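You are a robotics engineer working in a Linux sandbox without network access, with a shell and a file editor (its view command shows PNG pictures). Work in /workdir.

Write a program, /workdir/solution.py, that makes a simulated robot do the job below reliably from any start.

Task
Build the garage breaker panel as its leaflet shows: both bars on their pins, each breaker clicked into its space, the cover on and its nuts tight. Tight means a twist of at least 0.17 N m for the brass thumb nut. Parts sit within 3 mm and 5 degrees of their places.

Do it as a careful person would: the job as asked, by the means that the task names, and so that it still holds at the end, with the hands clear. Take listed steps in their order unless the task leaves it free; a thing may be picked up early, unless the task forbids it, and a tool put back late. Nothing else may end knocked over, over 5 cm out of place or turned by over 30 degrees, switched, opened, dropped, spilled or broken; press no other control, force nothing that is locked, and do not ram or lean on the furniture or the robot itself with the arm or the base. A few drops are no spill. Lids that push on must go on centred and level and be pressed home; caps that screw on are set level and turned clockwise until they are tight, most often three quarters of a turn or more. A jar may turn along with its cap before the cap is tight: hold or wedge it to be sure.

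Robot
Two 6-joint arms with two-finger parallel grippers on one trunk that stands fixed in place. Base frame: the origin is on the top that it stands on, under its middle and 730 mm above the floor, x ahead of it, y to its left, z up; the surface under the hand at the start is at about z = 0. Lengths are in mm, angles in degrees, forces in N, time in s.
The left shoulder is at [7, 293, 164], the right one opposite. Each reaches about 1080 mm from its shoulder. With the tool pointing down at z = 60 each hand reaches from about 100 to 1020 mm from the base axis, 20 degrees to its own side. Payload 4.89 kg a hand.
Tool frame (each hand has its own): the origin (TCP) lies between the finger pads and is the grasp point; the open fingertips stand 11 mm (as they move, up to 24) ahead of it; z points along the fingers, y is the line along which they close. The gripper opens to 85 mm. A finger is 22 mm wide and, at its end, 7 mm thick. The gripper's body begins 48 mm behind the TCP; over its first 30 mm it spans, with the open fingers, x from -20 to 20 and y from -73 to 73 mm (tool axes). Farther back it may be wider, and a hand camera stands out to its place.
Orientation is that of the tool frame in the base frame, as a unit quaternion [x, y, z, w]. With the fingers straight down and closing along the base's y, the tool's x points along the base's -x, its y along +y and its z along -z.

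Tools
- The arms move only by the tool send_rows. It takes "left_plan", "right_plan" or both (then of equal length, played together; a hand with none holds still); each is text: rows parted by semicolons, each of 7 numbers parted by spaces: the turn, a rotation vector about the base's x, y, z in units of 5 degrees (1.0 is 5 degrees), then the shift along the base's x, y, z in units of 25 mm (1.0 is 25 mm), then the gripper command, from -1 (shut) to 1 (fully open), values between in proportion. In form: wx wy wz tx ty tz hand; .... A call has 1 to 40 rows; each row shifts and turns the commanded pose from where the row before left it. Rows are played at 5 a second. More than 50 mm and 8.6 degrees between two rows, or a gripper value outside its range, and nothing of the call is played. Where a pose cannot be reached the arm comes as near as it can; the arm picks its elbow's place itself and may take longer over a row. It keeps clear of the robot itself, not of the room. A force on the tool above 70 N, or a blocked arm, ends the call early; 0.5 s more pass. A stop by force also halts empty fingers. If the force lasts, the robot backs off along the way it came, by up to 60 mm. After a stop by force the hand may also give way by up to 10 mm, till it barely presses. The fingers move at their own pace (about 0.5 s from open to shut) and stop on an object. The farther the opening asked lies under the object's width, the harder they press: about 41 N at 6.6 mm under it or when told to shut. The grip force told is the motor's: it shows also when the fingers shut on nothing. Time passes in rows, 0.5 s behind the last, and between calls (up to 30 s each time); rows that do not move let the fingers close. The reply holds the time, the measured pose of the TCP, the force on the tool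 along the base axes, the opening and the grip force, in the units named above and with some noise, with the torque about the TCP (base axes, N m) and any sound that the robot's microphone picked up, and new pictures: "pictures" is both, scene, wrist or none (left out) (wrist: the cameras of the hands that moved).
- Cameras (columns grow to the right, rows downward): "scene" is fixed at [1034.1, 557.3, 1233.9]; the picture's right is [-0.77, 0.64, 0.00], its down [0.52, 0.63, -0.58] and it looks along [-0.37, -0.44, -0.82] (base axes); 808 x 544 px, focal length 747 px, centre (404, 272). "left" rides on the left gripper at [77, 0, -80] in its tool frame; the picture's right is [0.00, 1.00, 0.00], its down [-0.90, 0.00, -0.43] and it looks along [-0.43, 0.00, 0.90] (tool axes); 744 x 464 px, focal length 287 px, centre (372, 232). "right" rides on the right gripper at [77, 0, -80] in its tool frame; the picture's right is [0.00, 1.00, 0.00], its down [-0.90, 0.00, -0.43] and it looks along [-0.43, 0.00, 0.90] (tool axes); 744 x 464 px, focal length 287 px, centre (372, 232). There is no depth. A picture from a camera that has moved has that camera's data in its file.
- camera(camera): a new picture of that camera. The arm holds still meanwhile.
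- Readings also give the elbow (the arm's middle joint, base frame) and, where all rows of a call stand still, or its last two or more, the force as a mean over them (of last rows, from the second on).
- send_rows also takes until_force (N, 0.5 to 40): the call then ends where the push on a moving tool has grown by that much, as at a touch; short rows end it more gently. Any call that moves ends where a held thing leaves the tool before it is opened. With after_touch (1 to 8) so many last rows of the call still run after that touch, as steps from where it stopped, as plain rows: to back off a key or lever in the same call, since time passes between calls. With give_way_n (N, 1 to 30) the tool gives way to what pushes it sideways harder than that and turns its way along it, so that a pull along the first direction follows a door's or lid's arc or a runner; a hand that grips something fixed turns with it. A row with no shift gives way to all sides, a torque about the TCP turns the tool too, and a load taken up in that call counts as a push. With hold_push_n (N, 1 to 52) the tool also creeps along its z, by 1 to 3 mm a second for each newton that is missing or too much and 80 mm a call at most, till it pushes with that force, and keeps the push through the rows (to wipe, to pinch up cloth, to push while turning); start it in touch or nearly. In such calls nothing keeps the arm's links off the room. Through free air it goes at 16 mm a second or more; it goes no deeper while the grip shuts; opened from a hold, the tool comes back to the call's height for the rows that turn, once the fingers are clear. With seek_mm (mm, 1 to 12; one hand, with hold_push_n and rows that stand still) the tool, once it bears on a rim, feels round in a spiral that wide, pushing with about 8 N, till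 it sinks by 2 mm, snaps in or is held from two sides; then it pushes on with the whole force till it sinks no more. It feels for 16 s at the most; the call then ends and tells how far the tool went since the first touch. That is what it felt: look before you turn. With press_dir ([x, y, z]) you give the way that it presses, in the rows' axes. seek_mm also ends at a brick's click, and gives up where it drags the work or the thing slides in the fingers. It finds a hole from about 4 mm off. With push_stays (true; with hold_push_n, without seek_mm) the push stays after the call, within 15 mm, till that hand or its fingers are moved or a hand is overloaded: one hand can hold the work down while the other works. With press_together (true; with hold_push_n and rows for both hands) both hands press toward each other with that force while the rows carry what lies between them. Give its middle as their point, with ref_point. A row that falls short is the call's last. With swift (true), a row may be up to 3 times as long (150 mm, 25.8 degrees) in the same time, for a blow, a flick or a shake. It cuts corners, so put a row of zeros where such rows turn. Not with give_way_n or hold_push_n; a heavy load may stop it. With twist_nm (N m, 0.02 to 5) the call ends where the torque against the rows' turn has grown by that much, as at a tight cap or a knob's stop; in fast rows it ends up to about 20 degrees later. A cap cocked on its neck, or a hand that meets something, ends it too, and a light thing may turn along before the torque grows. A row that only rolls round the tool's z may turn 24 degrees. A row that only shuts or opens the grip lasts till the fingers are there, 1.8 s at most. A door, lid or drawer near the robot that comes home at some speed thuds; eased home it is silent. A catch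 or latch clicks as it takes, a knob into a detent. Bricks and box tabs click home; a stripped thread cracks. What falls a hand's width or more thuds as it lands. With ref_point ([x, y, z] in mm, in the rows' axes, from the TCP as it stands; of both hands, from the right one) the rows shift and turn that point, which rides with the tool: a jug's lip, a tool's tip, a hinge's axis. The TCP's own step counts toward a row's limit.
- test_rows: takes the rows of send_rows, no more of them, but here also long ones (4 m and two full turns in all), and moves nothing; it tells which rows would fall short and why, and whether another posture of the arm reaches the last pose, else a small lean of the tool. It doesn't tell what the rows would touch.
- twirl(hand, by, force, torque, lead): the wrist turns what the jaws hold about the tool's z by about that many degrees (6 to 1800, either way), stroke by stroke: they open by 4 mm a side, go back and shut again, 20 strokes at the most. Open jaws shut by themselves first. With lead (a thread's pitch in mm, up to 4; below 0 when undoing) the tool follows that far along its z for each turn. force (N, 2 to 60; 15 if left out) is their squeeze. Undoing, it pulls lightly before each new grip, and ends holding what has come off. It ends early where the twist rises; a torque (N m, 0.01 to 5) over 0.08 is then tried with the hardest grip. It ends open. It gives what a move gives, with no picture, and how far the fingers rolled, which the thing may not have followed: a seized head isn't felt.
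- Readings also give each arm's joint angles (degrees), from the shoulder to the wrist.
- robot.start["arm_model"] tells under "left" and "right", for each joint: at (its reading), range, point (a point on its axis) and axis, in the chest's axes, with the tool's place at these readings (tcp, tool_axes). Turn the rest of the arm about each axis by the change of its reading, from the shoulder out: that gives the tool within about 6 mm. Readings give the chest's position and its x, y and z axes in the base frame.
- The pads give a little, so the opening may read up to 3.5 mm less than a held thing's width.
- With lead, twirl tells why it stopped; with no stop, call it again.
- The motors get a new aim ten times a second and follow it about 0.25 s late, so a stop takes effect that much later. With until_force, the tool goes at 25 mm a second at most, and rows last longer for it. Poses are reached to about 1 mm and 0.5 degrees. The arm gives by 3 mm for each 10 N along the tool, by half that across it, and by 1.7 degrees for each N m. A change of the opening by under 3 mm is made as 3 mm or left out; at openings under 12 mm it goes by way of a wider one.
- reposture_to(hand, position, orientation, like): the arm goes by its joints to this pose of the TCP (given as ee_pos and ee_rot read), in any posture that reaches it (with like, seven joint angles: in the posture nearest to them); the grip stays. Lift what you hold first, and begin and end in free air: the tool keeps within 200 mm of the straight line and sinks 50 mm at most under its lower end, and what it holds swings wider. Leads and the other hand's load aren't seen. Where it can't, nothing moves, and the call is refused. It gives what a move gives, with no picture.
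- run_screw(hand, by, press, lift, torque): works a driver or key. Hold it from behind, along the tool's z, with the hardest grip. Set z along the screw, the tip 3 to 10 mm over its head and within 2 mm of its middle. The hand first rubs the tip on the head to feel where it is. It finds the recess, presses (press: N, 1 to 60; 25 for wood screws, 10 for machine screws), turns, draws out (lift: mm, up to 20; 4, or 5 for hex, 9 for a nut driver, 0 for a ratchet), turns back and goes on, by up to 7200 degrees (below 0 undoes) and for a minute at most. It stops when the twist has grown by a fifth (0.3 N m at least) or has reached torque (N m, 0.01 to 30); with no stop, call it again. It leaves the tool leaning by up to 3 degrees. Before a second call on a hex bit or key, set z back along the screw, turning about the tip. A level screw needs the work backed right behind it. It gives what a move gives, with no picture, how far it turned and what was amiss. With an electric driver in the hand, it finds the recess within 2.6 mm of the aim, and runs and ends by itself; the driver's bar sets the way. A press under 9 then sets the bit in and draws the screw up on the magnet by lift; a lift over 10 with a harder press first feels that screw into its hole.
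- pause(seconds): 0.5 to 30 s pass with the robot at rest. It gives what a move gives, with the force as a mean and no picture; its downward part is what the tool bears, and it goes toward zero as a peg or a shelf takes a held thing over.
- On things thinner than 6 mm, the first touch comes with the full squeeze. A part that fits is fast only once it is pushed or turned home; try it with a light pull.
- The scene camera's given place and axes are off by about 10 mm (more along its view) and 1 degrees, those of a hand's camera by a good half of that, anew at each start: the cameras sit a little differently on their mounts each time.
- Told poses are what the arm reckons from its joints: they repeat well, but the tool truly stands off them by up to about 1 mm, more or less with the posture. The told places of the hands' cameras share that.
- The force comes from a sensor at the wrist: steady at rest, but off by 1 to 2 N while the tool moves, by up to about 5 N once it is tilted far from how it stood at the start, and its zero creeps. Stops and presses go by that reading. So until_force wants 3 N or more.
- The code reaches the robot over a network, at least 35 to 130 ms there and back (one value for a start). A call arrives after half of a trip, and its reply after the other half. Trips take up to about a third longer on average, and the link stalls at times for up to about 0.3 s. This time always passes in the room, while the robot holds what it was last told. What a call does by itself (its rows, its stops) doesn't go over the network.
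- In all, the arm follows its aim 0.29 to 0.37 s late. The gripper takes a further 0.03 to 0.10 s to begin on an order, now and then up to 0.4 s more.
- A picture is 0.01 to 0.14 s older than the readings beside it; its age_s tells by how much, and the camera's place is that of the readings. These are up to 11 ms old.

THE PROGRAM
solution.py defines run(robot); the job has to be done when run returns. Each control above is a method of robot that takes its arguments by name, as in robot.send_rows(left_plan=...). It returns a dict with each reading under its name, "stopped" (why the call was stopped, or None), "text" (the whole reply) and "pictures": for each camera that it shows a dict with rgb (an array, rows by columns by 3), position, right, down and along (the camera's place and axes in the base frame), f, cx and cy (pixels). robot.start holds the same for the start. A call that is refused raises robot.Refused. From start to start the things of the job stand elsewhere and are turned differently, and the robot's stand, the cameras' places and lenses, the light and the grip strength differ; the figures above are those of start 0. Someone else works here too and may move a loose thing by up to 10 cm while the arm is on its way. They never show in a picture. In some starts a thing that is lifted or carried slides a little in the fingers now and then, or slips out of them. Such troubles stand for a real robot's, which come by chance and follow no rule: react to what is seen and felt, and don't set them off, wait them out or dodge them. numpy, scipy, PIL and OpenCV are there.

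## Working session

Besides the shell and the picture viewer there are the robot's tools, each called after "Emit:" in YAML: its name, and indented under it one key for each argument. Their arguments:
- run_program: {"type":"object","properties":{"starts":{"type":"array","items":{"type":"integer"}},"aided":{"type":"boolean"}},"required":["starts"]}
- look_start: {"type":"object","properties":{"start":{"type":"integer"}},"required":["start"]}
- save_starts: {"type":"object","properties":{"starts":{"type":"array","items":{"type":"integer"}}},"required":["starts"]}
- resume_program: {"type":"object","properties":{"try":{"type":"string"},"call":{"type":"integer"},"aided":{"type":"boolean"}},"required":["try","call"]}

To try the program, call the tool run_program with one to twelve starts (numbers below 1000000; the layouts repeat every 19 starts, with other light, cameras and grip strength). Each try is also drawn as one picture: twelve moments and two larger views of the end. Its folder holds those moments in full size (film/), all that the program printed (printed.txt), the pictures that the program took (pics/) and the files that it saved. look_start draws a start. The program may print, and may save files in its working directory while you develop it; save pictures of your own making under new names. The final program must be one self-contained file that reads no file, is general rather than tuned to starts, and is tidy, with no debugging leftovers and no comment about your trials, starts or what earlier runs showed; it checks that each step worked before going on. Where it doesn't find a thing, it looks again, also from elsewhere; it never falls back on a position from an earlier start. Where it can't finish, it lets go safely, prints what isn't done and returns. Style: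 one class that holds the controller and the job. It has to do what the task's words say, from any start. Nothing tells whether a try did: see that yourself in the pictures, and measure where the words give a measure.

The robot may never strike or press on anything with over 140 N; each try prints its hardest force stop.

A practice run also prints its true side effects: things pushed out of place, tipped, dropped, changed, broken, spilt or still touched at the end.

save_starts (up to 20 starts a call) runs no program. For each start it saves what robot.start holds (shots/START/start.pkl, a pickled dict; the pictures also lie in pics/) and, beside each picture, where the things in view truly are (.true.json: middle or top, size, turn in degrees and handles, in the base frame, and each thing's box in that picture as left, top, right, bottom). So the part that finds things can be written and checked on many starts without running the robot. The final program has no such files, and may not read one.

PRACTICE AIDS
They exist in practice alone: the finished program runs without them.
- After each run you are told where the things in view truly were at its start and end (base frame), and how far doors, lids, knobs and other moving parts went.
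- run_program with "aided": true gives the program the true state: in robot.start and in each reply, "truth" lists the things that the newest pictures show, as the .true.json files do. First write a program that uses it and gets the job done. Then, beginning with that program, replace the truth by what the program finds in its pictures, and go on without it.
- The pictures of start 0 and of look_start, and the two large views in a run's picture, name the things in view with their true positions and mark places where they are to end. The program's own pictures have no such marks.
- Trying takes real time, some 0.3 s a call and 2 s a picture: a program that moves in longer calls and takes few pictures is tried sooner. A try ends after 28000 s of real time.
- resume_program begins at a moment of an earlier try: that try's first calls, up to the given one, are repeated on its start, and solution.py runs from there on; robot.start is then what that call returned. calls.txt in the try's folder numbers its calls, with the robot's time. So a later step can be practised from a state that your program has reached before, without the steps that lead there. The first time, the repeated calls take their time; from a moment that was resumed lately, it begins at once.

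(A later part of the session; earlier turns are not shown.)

```bash
cd /workdir && cat src/40_fit* src/45_find*
```

```text
# ---------------------------------------------------------------- fitting shapes to pictures

NO_BOXES = np.zeros((0, 15))


def visible_edges(model, place, view, others):
    """The numbers of the edge samples that a view shows, and which of them are creases."""
    eye = moved(inverse(place), view.camera[:3, 3])
    sight = unit(eye - model.edges[:, :3])
    first, second = (sight * model.edges[:, 6:9]).sum(1), (sight * model.edges[:, 9:12]).sum(1)
    crease = (first > 0.05) & (second > 0.05)
    sharp = (model.edges[:, 6:9] * model.edges[:, 9:12]).sum(1) < 0.5
    points = moved(place, model.edges[:, :3])
    shown = np.nonzero(((first * second < 0) | (crease & sharp & model.creases))
                       & within(view, project(view, points)))[0]
    blockers = np.concatenate([placed(place, model.boxes), view.robot, others])
    shown = shown[~hidden(view.camera[:3, 3], points[shown], blockers)]
    return shown, crease[shown]


def match_edges(model, place, view, shown, crease, reach):
    """For each sample: how far the picture's edge lies off, how sure that is, and the slope by the pose."""
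    rows = model.edges[shown]
    points = moved(place, rows[:, :3] - rows[:, 12:15])
    pixels = project(view, points)
    along = unit(project(view, points + 0.1 * rows[:, 3:6] @ place[:3, :3].T) - pixels)
    normal = along[:, ::-1] * (1, -1)
    out = project(view, points + 0.1 * rows[:, 12:15] @ place[:3, :3].T) - pixels
    normal *= np.where((normal * out).sum(1) < 0, -1, 1)[:, None]
    steps = np.arange(-reach - 2, reach + 3)
    spots = pixels[:, None] + steps[:, None] * normal[:, None]
    colours = sum(sample(view.smooth, spots + k * along[:, None]) for k in (-1, 0, 1)) / 3
    inside = np.zeros(colours.shape[:2])
    for paint in set(model.paints[shown]):
        chosen = model.paints[shown] == paint
        inside[chosen] = likeness(view, colours[chosen], paint)
    slope = np.linalg.norm(colours[:, 2:] - colours[:, :-2], axis=2)
    before, middle, after = slope[:, :-2], slope[:, 1:-1], slope[:, 2:]
    contrast = middle / (np.linalg.norm(colours[:, 2:-2], axis=2) + 40)
    plain = (crease | np.isin(model.paints[shown], ("any", "wood")))[:, None]
    score = contrast ** 2 / (contrast ** 2 + 0.1 ** 2) * (middle >= before) * (middle > after)
    score *= (0.1 + 0.9 * np.maximum(inside[:, :-4], inside[:, 1:-3])) * np.where(plain, 0.8, 1 - 0.6 * inside[:, 4:])
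    best = (score * np.exp(-(steps[2:-2] / reach) ** 2)).argmax(1)
    before, middle, after, score = (a[np.arange(len(best)), best] for a in (before, middle, after, score))
    offset = best - reach + np.clip(0.5 * (after - before) / np.maximum(2 * middle - before - after, 1e-3), -1, 1)
    depth = (points - view.camera[:3, 3]) @ view.camera[:3, 2]
    pull = np.c_[normal * view.f, -(normal * (pixels - view.centre)).sum(1)] @ view.camera[:3, :3].T / depth[:, None]
    return offset, score, np.c_[pull, np.radians(np.cross(points - place[:3, 3], pull))]


def fit(model, place, views, others=NO_BOXES, reaches=(8, 6, 4, 3, 2, 2), sigma=(20,) * 6, axes=np.eye(3)):
    """Draws a model onto the pictures' edges. Gives its pose and the share of edges that are borne out.

    sigma tells how freely the pose may change: mm along and degrees about the given axes.
    """
    spread = np.kron(np.eye(2), axes) / sigma
    start, stiffness, quality = place, spread @ spread.T, 0.0
    for number, reach in enumerate(reaches):
        if number % 2 == 0:
            sights = [(view, *visible_edges(model, place, view, others)) for view in views]
        matches = [match_edges(model, place, *sight, reach) for sight in sights if len(sight[1])]
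        if sum(len(m[0]) for m in matches) < 25:
            return place, 0.0
        offset, score, slopes = map(np.concatenate, zip(*matches))
        gone, step = np.r_[difference(start, place)], np.zeros(6)
        for _ in range(4):
            weight = score / (1 + ((offset - slopes @ step) / (0.3 * reach)) ** 2)
            step = np.linalg.solve(slopes.T @ (slopes * weight[:, None]) + stiffness,
                                   slopes.T @ (weight * offset) - stiffness @ gone)
        place = pose(place[:3, 3] + step[:3], small_move(step)[:3, :3] @ place[:3, :3])
        quality = float(np.mean(score * np.exp(-((offset - slopes @ step) / 1.2) ** 2)))
    return place, quality


# ---------------------------------------------------------------- finding things

BENCH_LOW, BENCH_HIGH = np.array([40.0, -620.0]), np.array([1000.0, 620.0])
WIDE = (14, 12, 8, 5, 3, 2)
LEVEL = (30, 30, 0.1, 0.02, 0.02, 5)


def paint_picture(view, paint):
    if paint not in view.maps:
        view.maps[paint] = likeness(view, view.smooth, paint).astype(np.float32)
    return view.maps[paint]


def paint_share(views, points, *paints):
    """For each paint, the share of the views in which it shows at these points."""
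    flat = points.reshape(-1, 3).astype(np.float32)
    total, count = np.zeros((len(paints), len(flat)), np.float32), np.zeros(len(flat), np.float32)
    for view in views:
        pixels = project(view, flat)
        seen = np.nonzero(within(view, pixels, 0))[0]
        column, row = np.round(pixels[seen]).astype(int).T
        free = view.free[row, column] > 0
        seen, column, row = seen[free], column[free], row[free]
        count[seen] += 1
        for k, paint in enumerate(paints):
            total[k, seen] += paint_picture(view, paint)[row, column]
    return (total / np.maximum(count + 0.3, min(2, len(views)))).reshape(len(paints), *points.shape[:-1])


def bench_grid(cell, heights):
    axes = [np.arange(low, high, cell) for low, high in zip(BENCH_LOW, BENCH_HIGH)] + [heights]
    return np.stack(np.meshgrid(*axes, indexing="ij"), -1)


def best_spots(share, cell, pattern, count, step=3):
    """Level poses at which a pattern of rectangles (length, width, offset, weight) suits a map best."""
    size, found = int(np.hypot(*share.shape)), []
    for yaw in range(0, 360 if any(p[2] for p in pattern) else 180, step):
        rotation = turn(Z, yaw)[:2, :2]
        to_grid = np.c_[rotation, np.array(share.shape) / 2 - rotation @ (size / 2, size / 2)]
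        turned = cv2.warpAffine(share.T, to_grid, (size, size), flags=cv2.INTER_LINEAR | cv2.WARP_INVERSE_MAP)
        score = sum(weight * np.roll(cv2.blur(turned, (int(length / cell) | 1, int(width / cell) | 1)),
                                     -round(offset / cell), 0) for length, width, offset, weight in pattern)
        for _ in range(count):
            _, value, _, spot = cv2.minMaxLoc(score)
            found.append((value, BENCH_LOW + cell * (to_grid @ (*spot, 1)), yaw))
            cv2.circle(score, spot, round(pattern[0][0] / 3 / cell), -9, -1)
    spots = []
    for _, middle, yaw in sorted(found, key=lambda f: -f[0]):
        if len(spots) < count and all(np.linalg.norm(middle - s[:2, 3]) > pattern[0][0] / 3 for s in spots):
            spots.append(shift(*middle) @ turn(Z, yaw))
    return spots


def paint_map(views, paint, height, cell):
    return paint_share(views, bench_grid(cell, [height])[:, :, 0], paint)[0]


def grain_match(views, height, cell):
    """How well the views agree on the wood's grain if it lies at this height."""
    grid = bench_grid(cell, [height])[:, :, 0]
    total, power, count = np.zeros((3, *grid.shape[:2]), np.float32)
    for view in views:
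        pixels = project(view, grid)
        level = tones(sample(view.smooth, pixels))[..., 2]
        wood = within(view, pixels) & (sample(paint_picture(view, "wood") * view.free, pixels) > 0.5)
        seen = cv2.erode(wood.astype(np.uint8), np.ones((5, 5)))
        grain = np.clip(level - cv2.GaussianBlur(level, (0, 0), 1.5), -0.04, 0.04) * seen
        total, power, count = total + grain, power + grain ** 2, count + seen
    return cv2.blur(total ** 2 - power, (7, 7)) / (cv2.blur(power * (count - 1), (7, 7)) + 1e-4)


def best(fits):
    return max(fits, key=lambda f: f[1], default=(np.eye(4), 0.0))


def best_fit(model, guesses, views, others=NO_BOXES, **options):
    return best(fit(model, guess, views, others, **options) for guess in guesses)


def find_board(views):
    raised = grain_match(views, BOARD, 2.0) - grain_match(views, 0, 2.0)
    spots = best_spots(np.clip(raised, -0.3, 0.3), 2.0, [(840, 340, 0, 1)], 1, 2)
    return best_fit(SHAPES["board"], spots, views, reaches=WIDE, sigma=LEVEL)


def find_leaflet(views, board):
    pattern = [(424, 40, 20, 1.6), (540, 40, 20, -0.9), (424, 30, -15, -1), (424, 100, 70, 0.5)]
    beside = abs(moved(inverse(board), bench_grid(5.0, [0])[:, :, 0])[..., :2]) > (480, 160)
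    spots = best_spots(paint_map(views, "white", 4, 5.0) * (beside[..., 1] & ~beside[..., 0]), 5.0, pattern, 2)
    guesses = [spot @ shift(x) for spot in spots for x in (-50, -25, 0, 25, 50)]
    return best_fit(SHAPES["leaflet"], guesses, views, reaches=WIDE, sigma=LEVEL)


def find_panel(model, views):
    spots = best_spots(paint_map(views, "thing", 45, 4.0), 4.0, [(300, 170, 0, 1.6), (350, 220, 0, -1.3)], 4)
    guesses = [shift(z=BOARD) @ spot @ turn(Z, yaw) for spot in spots for yaw in (0, 180)]
    return best_fit(model, guesses, views, reaches=WIDE, sigma=LEVEL)


def peaks(volume, grid, size, least, count):
    """The places of the highest local maxima of a volume."""
    volume = ndimage.gaussian_filter(volume, (1.3, 1.3, 0.8))
    top = (volume == ndimage.maximum_filter(volume, size)) & (volume > least)
    return grid[top][np.argsort(-volume[top])][:count]


LYING = [turn(Y, 90 + pitch) @ turn(Z, roll) for pitch, roll in ((0, 0), (-15, 0), (15, 0), (0, -12), (0, 12))]
YAWS = np.array([turn(Z, yaw) for yaw in range(0, 360, 10)])


def lowest(kind, place):
    return corners(solid(kind, place))[..., 2].min()


def breaker_guesses(colour, seed, views):
    """Poses of a lying, upright or upended breaker with its cap near the seed whose top suits the pictures."""
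    volumes = paint_share(views, seed + np.moveaxis(np.mgrid[-90:91:3, -90:91:3, -90:91:3], 0, -1), colour, "dark")
    offsets = lattice(-12, 12, -12, 12, 0, 0, counts=(7, 7, 1))

    def mean(volume, points):
        cells = ((points @ YAWS[:, :3, :3].transpose(0, 2, 1))[:, None] + offsets[:, None]) / 3 + 30.5
        return volume[tuple(np.moveaxis(np.clip(cells, 0, 60).astype(int), -1, 0))].mean(-1)

    guesses = []
    for rests, count in ((LYING, 4), ([np.eye(4)], 1), ([turn(X, 90)], 1)):
        ranked = []
        for rest in (r @ shift(z=-50) for r in rests):
            for rise in {0.0} | {level - seed[2] - lowest(colour, rest) for level in (0, BOARD)}:
                if abs(rise) > 25:
                    continue
                place, score = shift(z=rise) @ rest, 0
                for volume, paint, weight in zip(volumes, (colour, "dark"), (0.8, 0.4)):
                    skin = SHAPES[colour].skin[paint]
                    top = moved(place, skin[skin[:, 3:] @ place[2, :3] > 0.7, :3])
                    low, high = top.min(0) - 7, top.max(0) + 7
                    rim = lattice(low[0], high[0], low[1], high[1], *[top[:, 2].mean()] * 2, counts=(5, 5, 1))
                    rim = rim[((rim <= low) | (rim >= high))[:, :2].any(1)]
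                    score = score + mean(volume, top) - weight * mean(volume, rim)
                ranked += [(row.max(), pose(seed + offsets[row.argmax()]) @ yaw @ place) for row, yaw in zip(score, YAWS)]
        chosen = []
        for _, guess in sorted(ranked, key=lambda r: -r[0]):
            if len(chosen) < count and all(guess[:3, 2] @ g[:3, 2] < 0.95 or abs(guess[:3, 1] @ g[:3, 1]) < 0.95
                                           for g in chosen):
                chosen.append(guess)
        guesses += chosen
    return guesses


def colour_match(kind, place, views, others):
    """The share of a part's visible surface that has the colour it should. A bar's sides mirror the bench."""
    blockers, shares = np.concatenate([solid(kind, place), others]), []
    for paint, skin in SHAPES[kind].skin.items():
        points, normals, values = moved(place, skin[:, :3]), skin[:, 3:] @ place[:3, :3].T, [0.5] * 4
        for view in views:
            eye = view.camera[:3, 3]
            facing = ((unit(eye - points) * normals).sum(1) > 0.3) & ((normals[:, 2] > 0.6) | (kind not in BARS))
            shown = points[facing & within(view, project(view, points))]
            shown = shown[~hidden(eye, shown, np.concatenate([blockers, view.robot]), 1.5)]
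            if len(shown):
                values += list(likeness(view, sample(view.smooth, project(view, shown)[None])[0], paint))
        shares.append(np.mean(values))
    return min(shares, default=1.0)


def right_way_round(colour, place, views, others, lead=0.0):
    """Of the two poses that a breaker's outline allows, the one whose toggle suits the pictures."""
    toggle = SHAPES[colour].boxes[2]
    points = toggle[:3] + lattice(-0.5, 0.5, -0.5, 0.5, -0.2, 0.7, counts=(3, 3, 3)) * toggle[3:6]
    both = [place, place @ turn(Z, 180)]
    blockers = np.concatenate([placed(place, SHAPES[colour].boxes[:2]), others])
    for view in views:
        spots = np.array([moved(option, points) for option in both])
        pixels = project(view, spots)
        unseen = hidden(view.camera[:3, 3], spots.reshape(-1, 3), np.concatenate([blockers, view.robot]))
        seen = (within(view, pixels) & ~unseen.reshape(2, -1)).all(0)
        dark = likeness(view, sample(view.smooth, pixels), "dark")
        lead += (dark[0] - dark[1]) @ seen / len(points)
    return both[int(lead < 0)]


def showing(views, point):
    return [view for view in views if within(view, project(view, point), 0)]


def solid(kind, place):
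    return placed(place, SHAPES[kind].boxes)


def rated(kind, place, views, others, **options):
    """Fits a part; its rating is the share of its edges and colours that the pictures bear out."""
    place, quality = fit(SHAPES[kind], place, views, others, **options)
    return place, quality * colour_match(kind, place, views, others)


def resting(kind, place, views, others, **options):
    """Fits a part that has to rest on the others, not float over them or stick in them."""
    place, rating = rated(kind, place, views, others, **options)
    leeway = 2 if kind == "nut" else 9 if kind in BARS else 18
    sunk, lowered = (-gap(solid(kind, shift(z=z) @ place), others) for z in (0, -leeway - 3))
    return place, rating / (1 + (max(0, sunk - 2.5) / (4 if kind in POLES else 2)) ** 2 + (max(0, 3 - lowered) / 1.5) ** 2)


def breaker_at(colour, seed, views, others):
    rough = [rated(colour, guess, views, others, reaches=(7, 5, 4, 3)) for guess in breaker_guesses(colour, seed, views)]
    return best(resting(colour, right_way_round(colour, place, views, others), views, others, reaches=(5, 4, 3, 2))
                for place, _ in sorted(rough, key=lambda f: -f[1])[:2])


NUT_TURNS = [np.eye(4), turn(X, 180)] + [yaw @ turn(X, tilt) for tilt in (34, 60, 90, 146) for yaw in YAWS[::4]]


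def facing_views(place, points, views, others, least):
    """The views that show all these points of a face that looks along the pose's z: weight and tones of each."""
    for view in views:
        eye, pixels = view.camera[:3, 3], project(view, points)
        facing = unit(eye - points.mean(0)) @ place[:3, 2]
        if facing > least and within(view, pixels).all() and not hidden(eye, points, np.r_[others, view.robot]).any():
            yield facing ** 4, tones(sample(view.smooth, pixels[None])[0])


def nut_hole(place, views, others):
    """From 0 to 1, how clearly a nut's hole shows where this pose has it; a half if it is out of sight."""
    spots, weights, values = np.c_[np.r_[[(0, 0)], circle(5.3, count=8)], np.zeros(9)], [0.05], [0.5]
    for face in (place @ shift(z=14), place @ turn(X, 180)):
        for weight, tone in facing_views(face, moved(face, spots), views, others, 0.35):
            weights.append(weight)
            values.append(np.clip((np.median(tone[1:, 2]) - tone[0, 2]) / 0.5, 0, 1))
    return np.average(values, weights=weights)


def nut_at(seed, views, others):
    def clear(place, rating):
        return place, rating * (0.3 + 0.9 * nut_hole(place, views, others))

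    level, nearest = (20, 20, 20, 0.2, 0.2, 20), sorted(views, key=lambda v: np.linalg.norm(v.camera[:3, 3] - seed))[:5]
    rough = [clear(*fit(SHAPES["nut"], pose(seed) @ rest @ shift(z=-9), nearest, others, (8, 6, 4, 3), level))
             for rest in NUT_TURNS]
    return best(clear(*resting("nut", place, views, others, reaches=(3, 3, 2, 2), sigma=level))
                for place, _ in rough[:2] + sorted(rough[2:], key=lambda f: -f[1])[:6])


def bar_marks(place, views, others):
    """Evidence for or against the holes, and the row of screws, on the face of a bar that should bear them."""
    along = np.arange(-56.0, 57)
    seen = list(facing_views(place, moved(place, np.c_[along, 0 * along, 0 * along + 12.5]), views, others, 0.5))
    if not seen:
        return np.zeros(2)
    weights, profiles = zip(*seen)
    profile, row = np.average(profiles, 0, weights), abs(along) <= 35
    hole, beside = (profile[np.isin(abs(along), xs)].mean(0) for xs in ((44, 45, 46), (37, 38, 52, 53)))
    screws = (profile[row] - profile[row].mean(0)).T @ np.exp(2j * np.pi * along[row] / 10) / row.sum()
    return sum(weights) * np.minimum(1, (np.linalg.norm(hole - beside) / 0.2 - 1, np.linalg.norm(screws) / 0.011 - 1))


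def bar_at(metal, spot, views, others):
    place, rating = resting(metal, spot @ shift(z=-6), views, others, reaches=(10, 8, 6, 4, 3, 2),
                            sigma=(20, 20, 20, 0.5, 5, 20), axes=spot[:3, :3])
    rolls = [place @ shift(z=6) @ turn(X, roll) @ shift(z=-6) for roll in (0, 90, 180, 270)]
    holes, screws = np.transpose([bar_marks(roll, views, others) for roll in rolls])
    evidence = holes + np.roll(holes, 2) + screws - np.roll(screws, 2)
    return rolls[evidence.argmax()], rating * (1 if holes.max() > 0.1 else 0.5)


def find_parts(kind, count, views, others, board):
    """Likely poses and ratings, best first, for count parts of a kind on and round the board."""
    def shares(grid, *paints):
        near = (abs(moved(inverse(board), grid[:, :, 0])[..., :2]) < (530, 400)).all(-1)
        result = np.zeros((len(paints), *grid.shape[:-1]), np.float32)
        result[:, near] = paint_share(views, grid[near], *paints)
        likely = result[0] > 0.15
        result[0, likely] *= ~inside(grid[likely], others, 3)
        return result

    fits = []
    if kind == "cover":
        pattern = [(300, 170, 0, 2.2), (340, 210, 0, -1.6), (236, 46, 0, -0.5)]
        fits = [resting(kind, shift(z=height) @ spot, views, others, reaches=WIDE + (2, 2)) for height in (8, 25, 66, 85)
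                for spot in best_spots(paint_map(views, "silver", height, 4.0), 4.0, pattern, 3)]
    elif kind in BARS:
        pattern = [(120, 12, 0, 2.2), (140, 36, 0, -1), (170, 12, 0, -1.7)]
        for height in (12, 28, 54):
            spots = best_spots(shares(bench_grid(3.0, [height]), kind)[0, :, :, 0], 3.0, pattern, 4)
            fits += [bar_at(kind, shift(z=height - 6) @ spot, showing(views, spot[:3, 3]), others) for spot in spots]
    else:
        grid = bench_grid(4.0, np.arange(6, 110, 5.0))
        share, dark = shares(grid, "brass" if kind == "nut" else kind, "dark")
        if kind != "nut":
            share *= ndimage.maximum_filter(ndimage.uniform_filter(dark, 3), 11)
        fits = [nut_at(seed, showing(views, seed), others) if kind == "nut"
                else breaker_at(kind, seed, showing(views, seed), others)
                for seed in peaks(share, grid, (7, 7, 9), 0.25, 2 * count + 3)]
    found = []
    for place, rating in sorted(fits, key=lambda f: -f[1]):
        if all(gap(solid(kind, place), solid(kind, p)) > -5 for p, _ in found):
            found.append((place, rating))
    return found
```

```bash
cd /workdir && cat src/50_grasps.py; sed -n 1,260p src/60_job.py
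```

```text
# ---------------------------------------------------------------- the leaflet, and ways to hold the parts

ROW = ("white", "blue", "red", "blue", "yellow", "green", "red", "blue", "red", "blue")


def leaflet_steps():
    """Each part with its pose in the panel, in the leaflet's order. The panel's label faces -y."""
    steps, slot = [(metal, shift(0, y, BAR_SEAT)) for metal, y in BARS.items()], 0
    for colour in ROW:
        steps.append((colour, shift((slot + POLES[colour] / 2 - 6) * PITCH, 0, SEAT)))
        slot += POLES[colour]
    return steps + [("cover", shift(z=RIM))] + [("nut", shift(x, y, NUT_SEAT)) for x, y in STUDS]


STEPS = leaflet_steps()
STEEPEST = 65


def like_turns(kind):
    """The turns about its upright axis that leave a part the same."""
    return [turn(Z, yaw) for yaw in range(0, 360, 360 if kind in POLES else 15 if kind == "nut" else 180)]


def misfit(kind, place, seat):
    """How far a part is from a seat, in mm and degrees."""
    if kind == "nut":
        return distance(place, seat)[0], np.degrees(np.arccos(min(1, place[:3, 2] @ seat[:3, 2])))
    return min((distance(place, seat @ like) for like in like_turns(kind)), key=lambda d: d[1])


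def grasp_of(tool, width, cost=0.0):
    """A grasp: the tool's pose in the part's frame, the part's width, and the opening to come with."""
    return SimpleNamespace(tool=tool, width=width, cost=cost, opening=min(OPEN, width + (14 if width < 5 else 11)))


@functools.cache
def final_grasps(kind):
    """The grasps from above with which a part can be set into the panel."""
    if kind in POLES:
        tips, width = [((2.5 if POLES[kind] == 1 else 0, 0, 42.6), 0)], 44
    elif kind in BARS:
        tips, width = [((0, 0, 2.5), 0), ((0, 0, 5), 1)], 12
    elif kind == "cover":
        tips, width = [((0, 45, 3), 0)], 4
    else:
        tips, width = [((x, 0, z), (z - 4) / 3 + abs(x) / 2) for z in (4, 6.5, 8.5) for x in (0, -2.5, 2.5)], 24.5
    return [grasp_of(like @ pose(tip) @ DOWN @ turn(Z, flip) @ shift(z=-fingertip(width)), width, cost)
            for tip, cost in tips for like in like_turns(kind) for flip in (0, 180)[:1 if kind == "nut" else 2]]


def handles(kind):
    """Pairs of faces to grip: a frame between them with y across, their half sizes along x and z, the width."""
    if kind in POLES:
        half = SHAPES[kind].boxes[0, 3]
        return [(shift(z=21), (half, 21), 74), (shift(z=50), (half - 0.5, 8), 44),
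                (shift(z=21) @ turn(Z, 90), (37, 21), 2 * half), (shift(0, 8, 29) @ turn(X, 90), (half, 14), 58)]
    if kind in BARS:
        return [(shift(z=6), (55, 6), 12), (shift(z=6.5) @ turn(X, 90), (55, 6), 13)]
    if kind == "nut":
        return [(shift(z=9), (1.5, 5), 24.5), (shift(z=7) @ turn(X, 90), (4.5, 4.5), 14)]
    return [(shift(0, 45, 10.6), (30, 9.4), 4)]


@functools.cache
def all_grasps(kind):
    """Grasps from every side whose pads cover enough of a handle and whose hand is clear of the part."""
    grasps, boxes = [], SHAPES[kind].boxes
    middle = np.average(boxes[:, :3], axis=0, weights=boxes[:, 3:6].prod(1))
    for (centre, (half_x, half_z), width), angle in itertools.product(handles(kind), range(0, 360, 15)):
        way, hand = turn(Y, angle), gripper_boxes(width + 1.5)
        face = lattice(-half_x, half_x, 0, 0, -half_z, half_z, counts=(23, 1, 13))
        local, pad = face @ way[:3, :3], min(22, 2 * max(half_x, half_z)) * min(22, 2 * min(half_x, half_z))
        wide, deep = abs(local[:, 0]).max(), abs(local[:, 2]).max()
        for side in [s for s in (0, -3, 3, -8, 8, -20, 20, -45, 45) if abs(s) < max(wide, 4)]:
            for depth in np.arange(deep - 2.5, -deep, -max(2, deep / 5)):
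                touched = (abs(local[:, 0] - side) < 11) & (local[:, 2] < depth) & (local[:, 2] > depth - 37)
                covered = min(1.0, touched.mean() * 4 * half_x * half_z / pad)
                if covered < 0.4:
                    continue
                lever = np.linalg.norm(moved(centre, face[touched].mean(0)) - middle)
                cost = 3 * (1 - covered) + lever / 15 + 0.6 * (angle % 90 > 0) + abs(side) / 30
                for flip in (0, 180):
                    tool = centre @ way @ shift(side, 0, depth - fingertip(width)) @ turn(Z, flip)
                    if gap(placed(tool, hand), boxes, 2) > 0.5:
                        grasps.append(grasp_of(tool, width, cost))
    likes = like_turns(kind)[:12]
    return [grasp_of(like @ g.tool, g.width, g.cost) for g in grasps for like in likes]


@functools.cache
def sweep(width, opening, back):
    """The room that a gripper takes as it comes in along its z from so far back, and shuts."""
    stages = [placed(shift(z=-z), gripper_boxes(opening)) for z in np.arange(0, back + 1, 25)]
    return np.concatenate([gripper_boxes(width + 1)[:6], *stages])


def can_pass(grasp, final, margin=3.0):
    """Whether one hand can take a part by the final grasp while the other holds it."""
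    if grasp.tool[:3, 2] @ final.tool[:3, 2] > 0.3:
        return False
    return gap(*(placed(g.tool, sweep(g.width, g.opening, 50)) for g in (grasp, final)), 5) > margin


def rests(kind):
    """The ways in which a part can be stood on a level top, upright first."""
    turns = [np.eye(4)]
    if kind in POLES:
        turns += [turn(Y, 90), turn(Y, -90)]
    elif kind != "cover":
        turns += [turn(X, 90) @ like for like in like_turns(kind)] + [turn(X, 180)]
    middle = SHAPES[kind].boxes[0, :3]
    return [shift(z=-lowest(kind, t @ pose(-middle))) @ t @ pose(-middle) for t in turns]


def quarter_turns(place):
    """By how many quarter turns a part is off upright; one that merely leans counts a half."""
    lean = np.degrees(np.arccos(np.clip(place[2, 2], -1, 1)))
    return 0.5 if 12 < lean < 45 else round(lean / 90)


@functools.cache
def passing_grasps(kind):
    """The grasps from which the other hand can take a breaker over."""
    return [g for g in all_grasps(kind) if kind in POLES and any(can_pass(g, final) for final in final_grasps(kind))]


def can_stand(grasp, rest):
    """Whether a part held so can be stood on a level top in this way."""
    upward = (rest @ grasp.tool)[2]
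    if upward[2] > -np.cos(np.radians(STEEPEST)) or abs(upward[1]) > 0.3:
        return False
    return (corners(sweep(grasp.width, grasp.opening, 0)) @ upward[:3]).min() + upward[3] > 2


@functools.cache
def onward_grasps(kind, turns):
    """The grasps that bring a part, off upright by so many quarter turns, nearer to its seat."""
    if turns == 0:
        return final_grasps(kind)
    if kind in POLES and turns <= 1:
        return passing_grasps(kind)
    better = [rest for rest in rests(kind) if quarter_turns(rest) < turns]
    return [g for g in all_grasps(kind) if any(can_stand(g, rest) for rest in better)]


def settled(kind, place, ground):
    """A fitted pose, made level if it nearly is, and set on the ground if it nearly touches it."""
    axis = place[:3, abs(place[2, :3]).argmax()]
    error = np.degrees(np.cross(axis * np.sign(axis[2]), Z))
    if np.linalg.norm(error) < (8 if kind == "nut" else 2.5):
        place = turned_about(place, moved(place, SHAPES[kind].boxes[0, :3]), error, 1)
    apart = gap(solid(kind, place), ground)
    return shift(z=-apart) @ place if abs(apart) < 2.5 else place


# ---------------------------------------------------------------- the job

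PARK = {"left": shift(450, 410, 380) @ DOWN, "right": shift(450, -410, 380) @ DOWN}
SURVEY = ((430, 300, 0, 10), (560, 250, 0, 10), (520, 290, -80, 0), (570, 30, 0, 15), (530, 40, 80, 5), (380, 60, 0, 5))
TABLE = box(-300, 1500, -1200, 1200, -200, 0)[None]
STANDOFF, HOVER, THREAD, TWIST = 80.0, 95.0, 6.0, 0.27
LEAST_RATING, SURE_RATING = 0.13, 0.22
# How much wider than a part the fingers open in the panel; from what height it is felt into its seat, and to what.
RELEASE = {"silver": 4.5, "copper": 4.5, "cover": 9}
ENTRY = {"silver": (15, 3), "copper": (15, 3), "cover": (21, 3), "nut": (19, THREAD + 3)}
NUDGES = [(0, 0)] + [tuple(p) for radius in (1.2, 2.4) for p in circle(radius, count=6)]


def plan_of(cost, part, hand, grasp, final=None, meeting=None, spot=None):
    """A part is taken by a hand, and then set in, passed to the other hand at a meeting, or left on a spot."""
    return SimpleNamespace(cost=cost, part=part, hand=hand, grasp=grasp, final=final, meeting=meeting, spot=spot)


class PanelJob:
    """Finds the parts, plans how to hold each, and builds them into the panel."""

    def __init__(self, robot):
        self.robot, self.reading = robot, robot.start
        self.troubles = (RuntimeError, robot.Refused)
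        chest = np.array(robot.start["chest position"])
        self.arms = {hand: (chest + robot.start["arm_model"][hand]["point"][0], side)
                     for hand, side in zip(HANDS, (-1, 1))}
        self.parked = {hand: np.r_[arm_forward(*arm, arm_inverse(*arm, PARK[hand]))[1],
                                   placed(PARK[hand], gripper_boxes(OPEN))] for hand, arm in self.arms.items()}
        self.opening = dict.fromkeys(HANDS, OPEN)
        self.held = dict.fromkeys(HANDS)
        self.mounts = dict.fromkeys(HANDS, np.eye(4))
        self.random = np.random.default_rng(0)
        self.board = self.panel = self.bare_wood = None
        self.ground, self.room = TABLE, NO_BOXES
        self.loose, self.fitted = [], []
        self.assembly = joined([(SHAPES["panel"], np.eye(4))])
        self.snapped = False

    # ------------------------------------------------------------ what is where

    def tool(self, hand):
        return pose(self.reading[f"{hand}_ee_pos"], Rotation.from_quat(self.reading[f"{hand}_ee_rot"]).as_matrix())

    def joints(self, hand):
        return np.delete(self.reading[f"{hand}_joint angles"], 2)

    def width(self, hand):
        return float(np.clip(self.reading[f"{hand}_grip_width"], 0, OPEN))

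    def hand_boxes(self, hand):
        """The gripper and what it holds, in the tool's frame."""
        part = self.held[hand]
        if part:
            return np.concatenate([gripper_boxes(part.width), solid(part.kind, part.grip)])
        return np.concatenate([gripper_boxes(self.width(hand)), gripper_boxes(self.opening[hand])])

    def arm_boxes(self, hand):
        links = arm_forward(*self.arms[hand], self.joints(hand))[1]
        return np.concatenate([links, placed(self.tool(hand), self.hand_boxes(hand))])

    def parts_boxes(self, *without):
        return np.concatenate([NO_BOXES] + [solid(p.kind, p.place) for p in self.loose
                                            if all(p is not other for other in without)])

    def things(self, *without):
        """All that stands on the ground, as boxes."""
        panel = NO_BOXES if self.panel is None else placed(self.panel, self.assembly.boxes)
        return np.concatenate([self.room, panel, self.parts_boxes(*without)])

    def scenery(self, *without):
        return np.concatenate([self.ground, self.things(*without)])

    def forget(self, part):
        self.loose = [p for p in self.loose if p is not part]

    # ------------------------------------------------------------ moving

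    def note(self, reply):
        """Takes in a reply and gives the reason for its stop, if any. Notices what has left the fingers."""
        self.reading = reply
        self.snapped |= "heard: snap" in reply["text"]
        for hand, part in self.held.items():
            if part and not self.holds(hand, part.width):
                self.held[hand] = None
                raise RuntimeError(f"the {part.kind} part slipped out of the {hand} hand")
        return reply["stopped"]

    def holds(self, hand, width):
        return max(1.5, width - 4.5) < self.width(hand) < width + 3

    def send(self, hand, path, still=0, **options):
        """Plays a list of poses from where the tool is, then rows at rest."""
        poses = [self.tool(hand), *path]
        rows = [np.r_[rotation / 5, way / 25] for way, rotation in map(difference, poses, poses[1:])]
        rows = [" ".join(f"{value:.4f}" for value in (*row, 2 * self.opening[hand] / OPEN - 1))
                for row in rows + [np.zeros(6)] * still]
        for first in range(0, len(rows), 40):
            stop = self.note(self.robot.send_rows(**{f"{hand}_plan": ";".join(rows[first:first + 40])}, **options))
            if stop:
                return stop
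        return None

    def grip(self, hand, opening):
        self.opening[hand] = float(np.clip(opening, 0, OPEN))
        self.send(hand, [], still=2)

    def move(self, hand, *goals, step=30.0, still=1, **options):
        """Goes straight from pose to pose. Tells whether something stopped it."""
        path = [p for start, goal in zip((self.tool(hand), *goals), goals) for p in line(start, goal, step)]
        return bool(self.send(hand, path, still, **options))

    def reach(self, hand, tool, obstacles):
        """The joint angles for a tool pose at which the arm is clear of the obstacles, its hand and the other arm."""
        joints = arm_inverse(*self.arms[hand], tool)
        if joints is not None:
            links, gripper = arm_forward(*self.arms[hand], joints)[1], placed(tool, sweep(OPEN, OPEN, 0))
            if (arm_gap(links, obstacles, 4) > 3 and gap(gripper, links[:3], 16) > 15
                    and gap(np.r_[links, gripper], self.parked[OTHER[hand]], 26) > 25):
                return joints
        return None

    def detours(self, hand, start, goal):
        """Lists of postures to pass through on a way: none, raised ones, then any between here and home."""
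        yield []
        for rise in (40, 90, 160):
            first, last = (arm_inverse(*self.arms[hand], shift(z=rise) @ end) for end in (start, goal))
            yield from (vias for vias in ([first], [last], [first, last]) if all(v is not None for v in vias))
        ends = [arm_inverse(*self.arms[hand], end) for end in (start, goal, PARK[hand])]
        ends = np.array([end for end in ends if end is not None])
        for count in np.repeat((1, 2), 150):
            shares = self.random.dirichlet(np.ones(len(ends)), (count, 6))
            vias = (shares * ends.T).sum(-1) + self.random.normal(0, 12, (count, 6))
            yield list(np.clip(vias, JOINT_LOW, JOINT_HIGH))

    def route(self, hand, goal):
        """Poses along a way by the joints that keeps clear of everything and does not dip."""
        arm, own, start = self.arms[hand], self.hand_boxes(hand), self.tool(hand)
        ends = [self.joints(hand), arm_inverse(*arm, goal)]
        if ends[1] is None:
            raise RuntimeError(f"the {hand} hand cannot reach that far")
        obstacles = np.concatenate([self.things(), self.arm_boxes(OTHER[hand])])

        def clearances(joints):
            tool, links = arm_forward(*arm, joints)
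            boxes = placed(tool, own)
            return np.array([gap(boxes, obstacles, 25), arm_gap(links, obstacles, 9), gap(boxes, links[:3], 20),
                             min(corners(boxes)[..., 2].min(), 275 if self.board is None else 100)])

        least = np.minimum(*map(clearances, ends)) - (2, 1, 2, 8)
        step = 30.0 if self.held[hand] else 47.0
        for vias in self.detours(hand, start, goal):
            postures = [ends[0], *vias, ends[1]]
            fine = np.concatenate([np.linspace(a, b, 2 + int(abs(b - a).max()))[1:]
                                   for a, b in zip(postures, postures[1:])])
            if all((clearances(joints) >= least).all() for joints in self.random.permutation(fine[::2])):
                path, tools = [start], [arm_forward(*arm, joints)[0] for joints in fine[:-1]] + [goal]
                for tool, following in zip(tools, tools[1:]):
                    if (np.array(distance(path[-1], following)) > (step, 8.3)).any():
                        path += line(path[-1], tool)
                return path[1:] + line(path[-1], goal)
        raise RuntimeError(f"no clear way for the {hand} hand")

    def travel(self, hand, goal, opening=None):
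        if opening is not None:
            self.opening[hand] = opening
        stop = self.send(hand, self.route(hand, goal), still=2)
        if stop or (np.array(distance(self.tool(hand), goal)) > (8, 3)).any():
            raise RuntimeError(f"the {hand} hand did not arrive: {stop}")

    def park(self, hand):
        if distance(self.tool(hand), PARK[hand])[0] > 20:
            self.travel(hand, PARK[hand])

    def back_off(self, hand):
        self.move(hand, self.tool(hand) @ shift(z=-STANDOFF), still=2)

    # ------------------------------------------------------------ looking

    def view_of(self, hand, picture):
        boxes = [placed(self.tool(h), gripper_boxes(self.width(h))) for h in HANDS] + [self.arm_boxes(OTHER[hand])[:6]]
        return take_view(picture, hand, np.concatenate(boxes), self.mounts[hand])

    def look(self, hand):
        return self.view_of(hand, self.robot.camera(camera=hand)["pictures"][hand])

    def survey(self, spread):
        """Pictures of the whole bench from both hands; spread scatters the places they are taken from."""
        views = []
        for hand, sign in zip(HANDS, (1, -1)):
            self.park(OTHER[hand])
            for entry in SURVEY:
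                x, y, yaw, tilt = entry + spread * self.random.uniform(-1, 1, 4) * (60, 60, 30, 8)
                goal = shift(x, sign * y, 310 - 30 * spread) @ turn(Z, sign * yaw) @ turn(Y, tilt) @ DOWN
                clear = gap(placed(goal, gripper_boxes(OPEN)), self.room) > 25
                if clear and self.reach(hand, goal, self.room) is not None:
                    self.travel(hand, goal, OPEN)
                    views.append(self.look(hand))
            self.park(hand)
        return views

    def get_bearings(self):
        """Calibrates the cameras and finds the board, the leaflet and the parts."""
        views = [self.view_of(hand, self.robot.start["pictures"][hand]) for hand in HANDS]
        for hand in sorted(HANDS, key=lambda h: -abs(self.tool(h)[1, 3])):
            self.move(hand, shift(z=PARK[hand][2, 3] - self.tool(hand)[2, 3]) @ self.tool(hand))
            self.park(hand)
        for spread in (0, 0.3, 0.3):
            views += self.survey(spread)
            self.mounts = calibrate(views)
            for view in views:
                mount_view(view, self.mounts[view.hand])
            board, quality = find_board(views)
            leaflet, leaflet_quality = find_leaflet(views, board)
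            if min(quality, leaflet_quality / 2) > 0.15:
                break
        else:
            raise RuntimeError("the board and the leaflet were not found")
        beyond = [box(s * near, s * 1200, -900, 900, 0, top) for s in (-1, 1) for near, top in ((540, 155), (600, 275))]
        self.board = board
        self.room = np.concatenate([solid("leaflet", leaflet), placed(board, np.array(beyond))])
        self.ground = np.concatenate([TABLE, solid("board", board)])
        self.take_stock(views)
        for part in self.loose:
            if part.kind in (*BARS, "cover") and part.place[2, 3] > BOARD + 4:
                length, breadth = (35, 16) if part.kind in BARS else (110, 70)
                blocks = box(-length, length, -breadth, breadth, BOARD - part.place[2, 3], 0)
                self.ground = np.concatenate([self.ground, placed(part.place, blocks[None])])

    def review(self, views, parts):
        """Refits those of the parts that the views show, and forgets any that is no longer there."""
        for part in parts:
            others, near = self.scenery(part), showing(views, part.place[:3, 3])
            if sum(len(visible_edges(SHAPES[part.kind], part.place, view, others)[0]) for view in near) >= 45:
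                freedom = 5 if len(near) > 1 and part.kind in POLES else 0.2
                place, rating = rated(part.kind, part.place, near, others, sigma=(8, 8, freedom, freedom, freedom, 8))
                if rating < LEAST_RATING:
                    self.forget(part)
                else:
                    part.place = settled(part.kind, place, self.ground)

    def close_looks(self, point):
        """Pictures of a point from close above it, from up to three sides."""
        views, things = [], self.things()
        for hand, yaw in itertools.product(sorted(HANDS, key=lambda h: self.arms[h][1] * point[1]), (-70, 70, 0, 160)):
            goal = shift(*point[:2], 135) @ turn(Z, yaw) @ DOWN
            clear = gap(placed(goal, gripper_boxes(OPEN)), things) > 20
            if len(views) < 3 and clear and self.reach(hand, goal, things) is not None:
                self.park(OTHER[hand])
                self.travel(hand, goal, OPEN)
                views.append(self.look(hand))
        return views

    def inspect(self, kind, point):
        """Looks closely for a part of this kind round a point, and adds it to the known ones."""
        views = self.close_looks(point)
        if len(views) > 1:
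            place, rating = best((place, rating) for place, rating in find_parts(kind, 1, views, self.scenery(), self.board)
```

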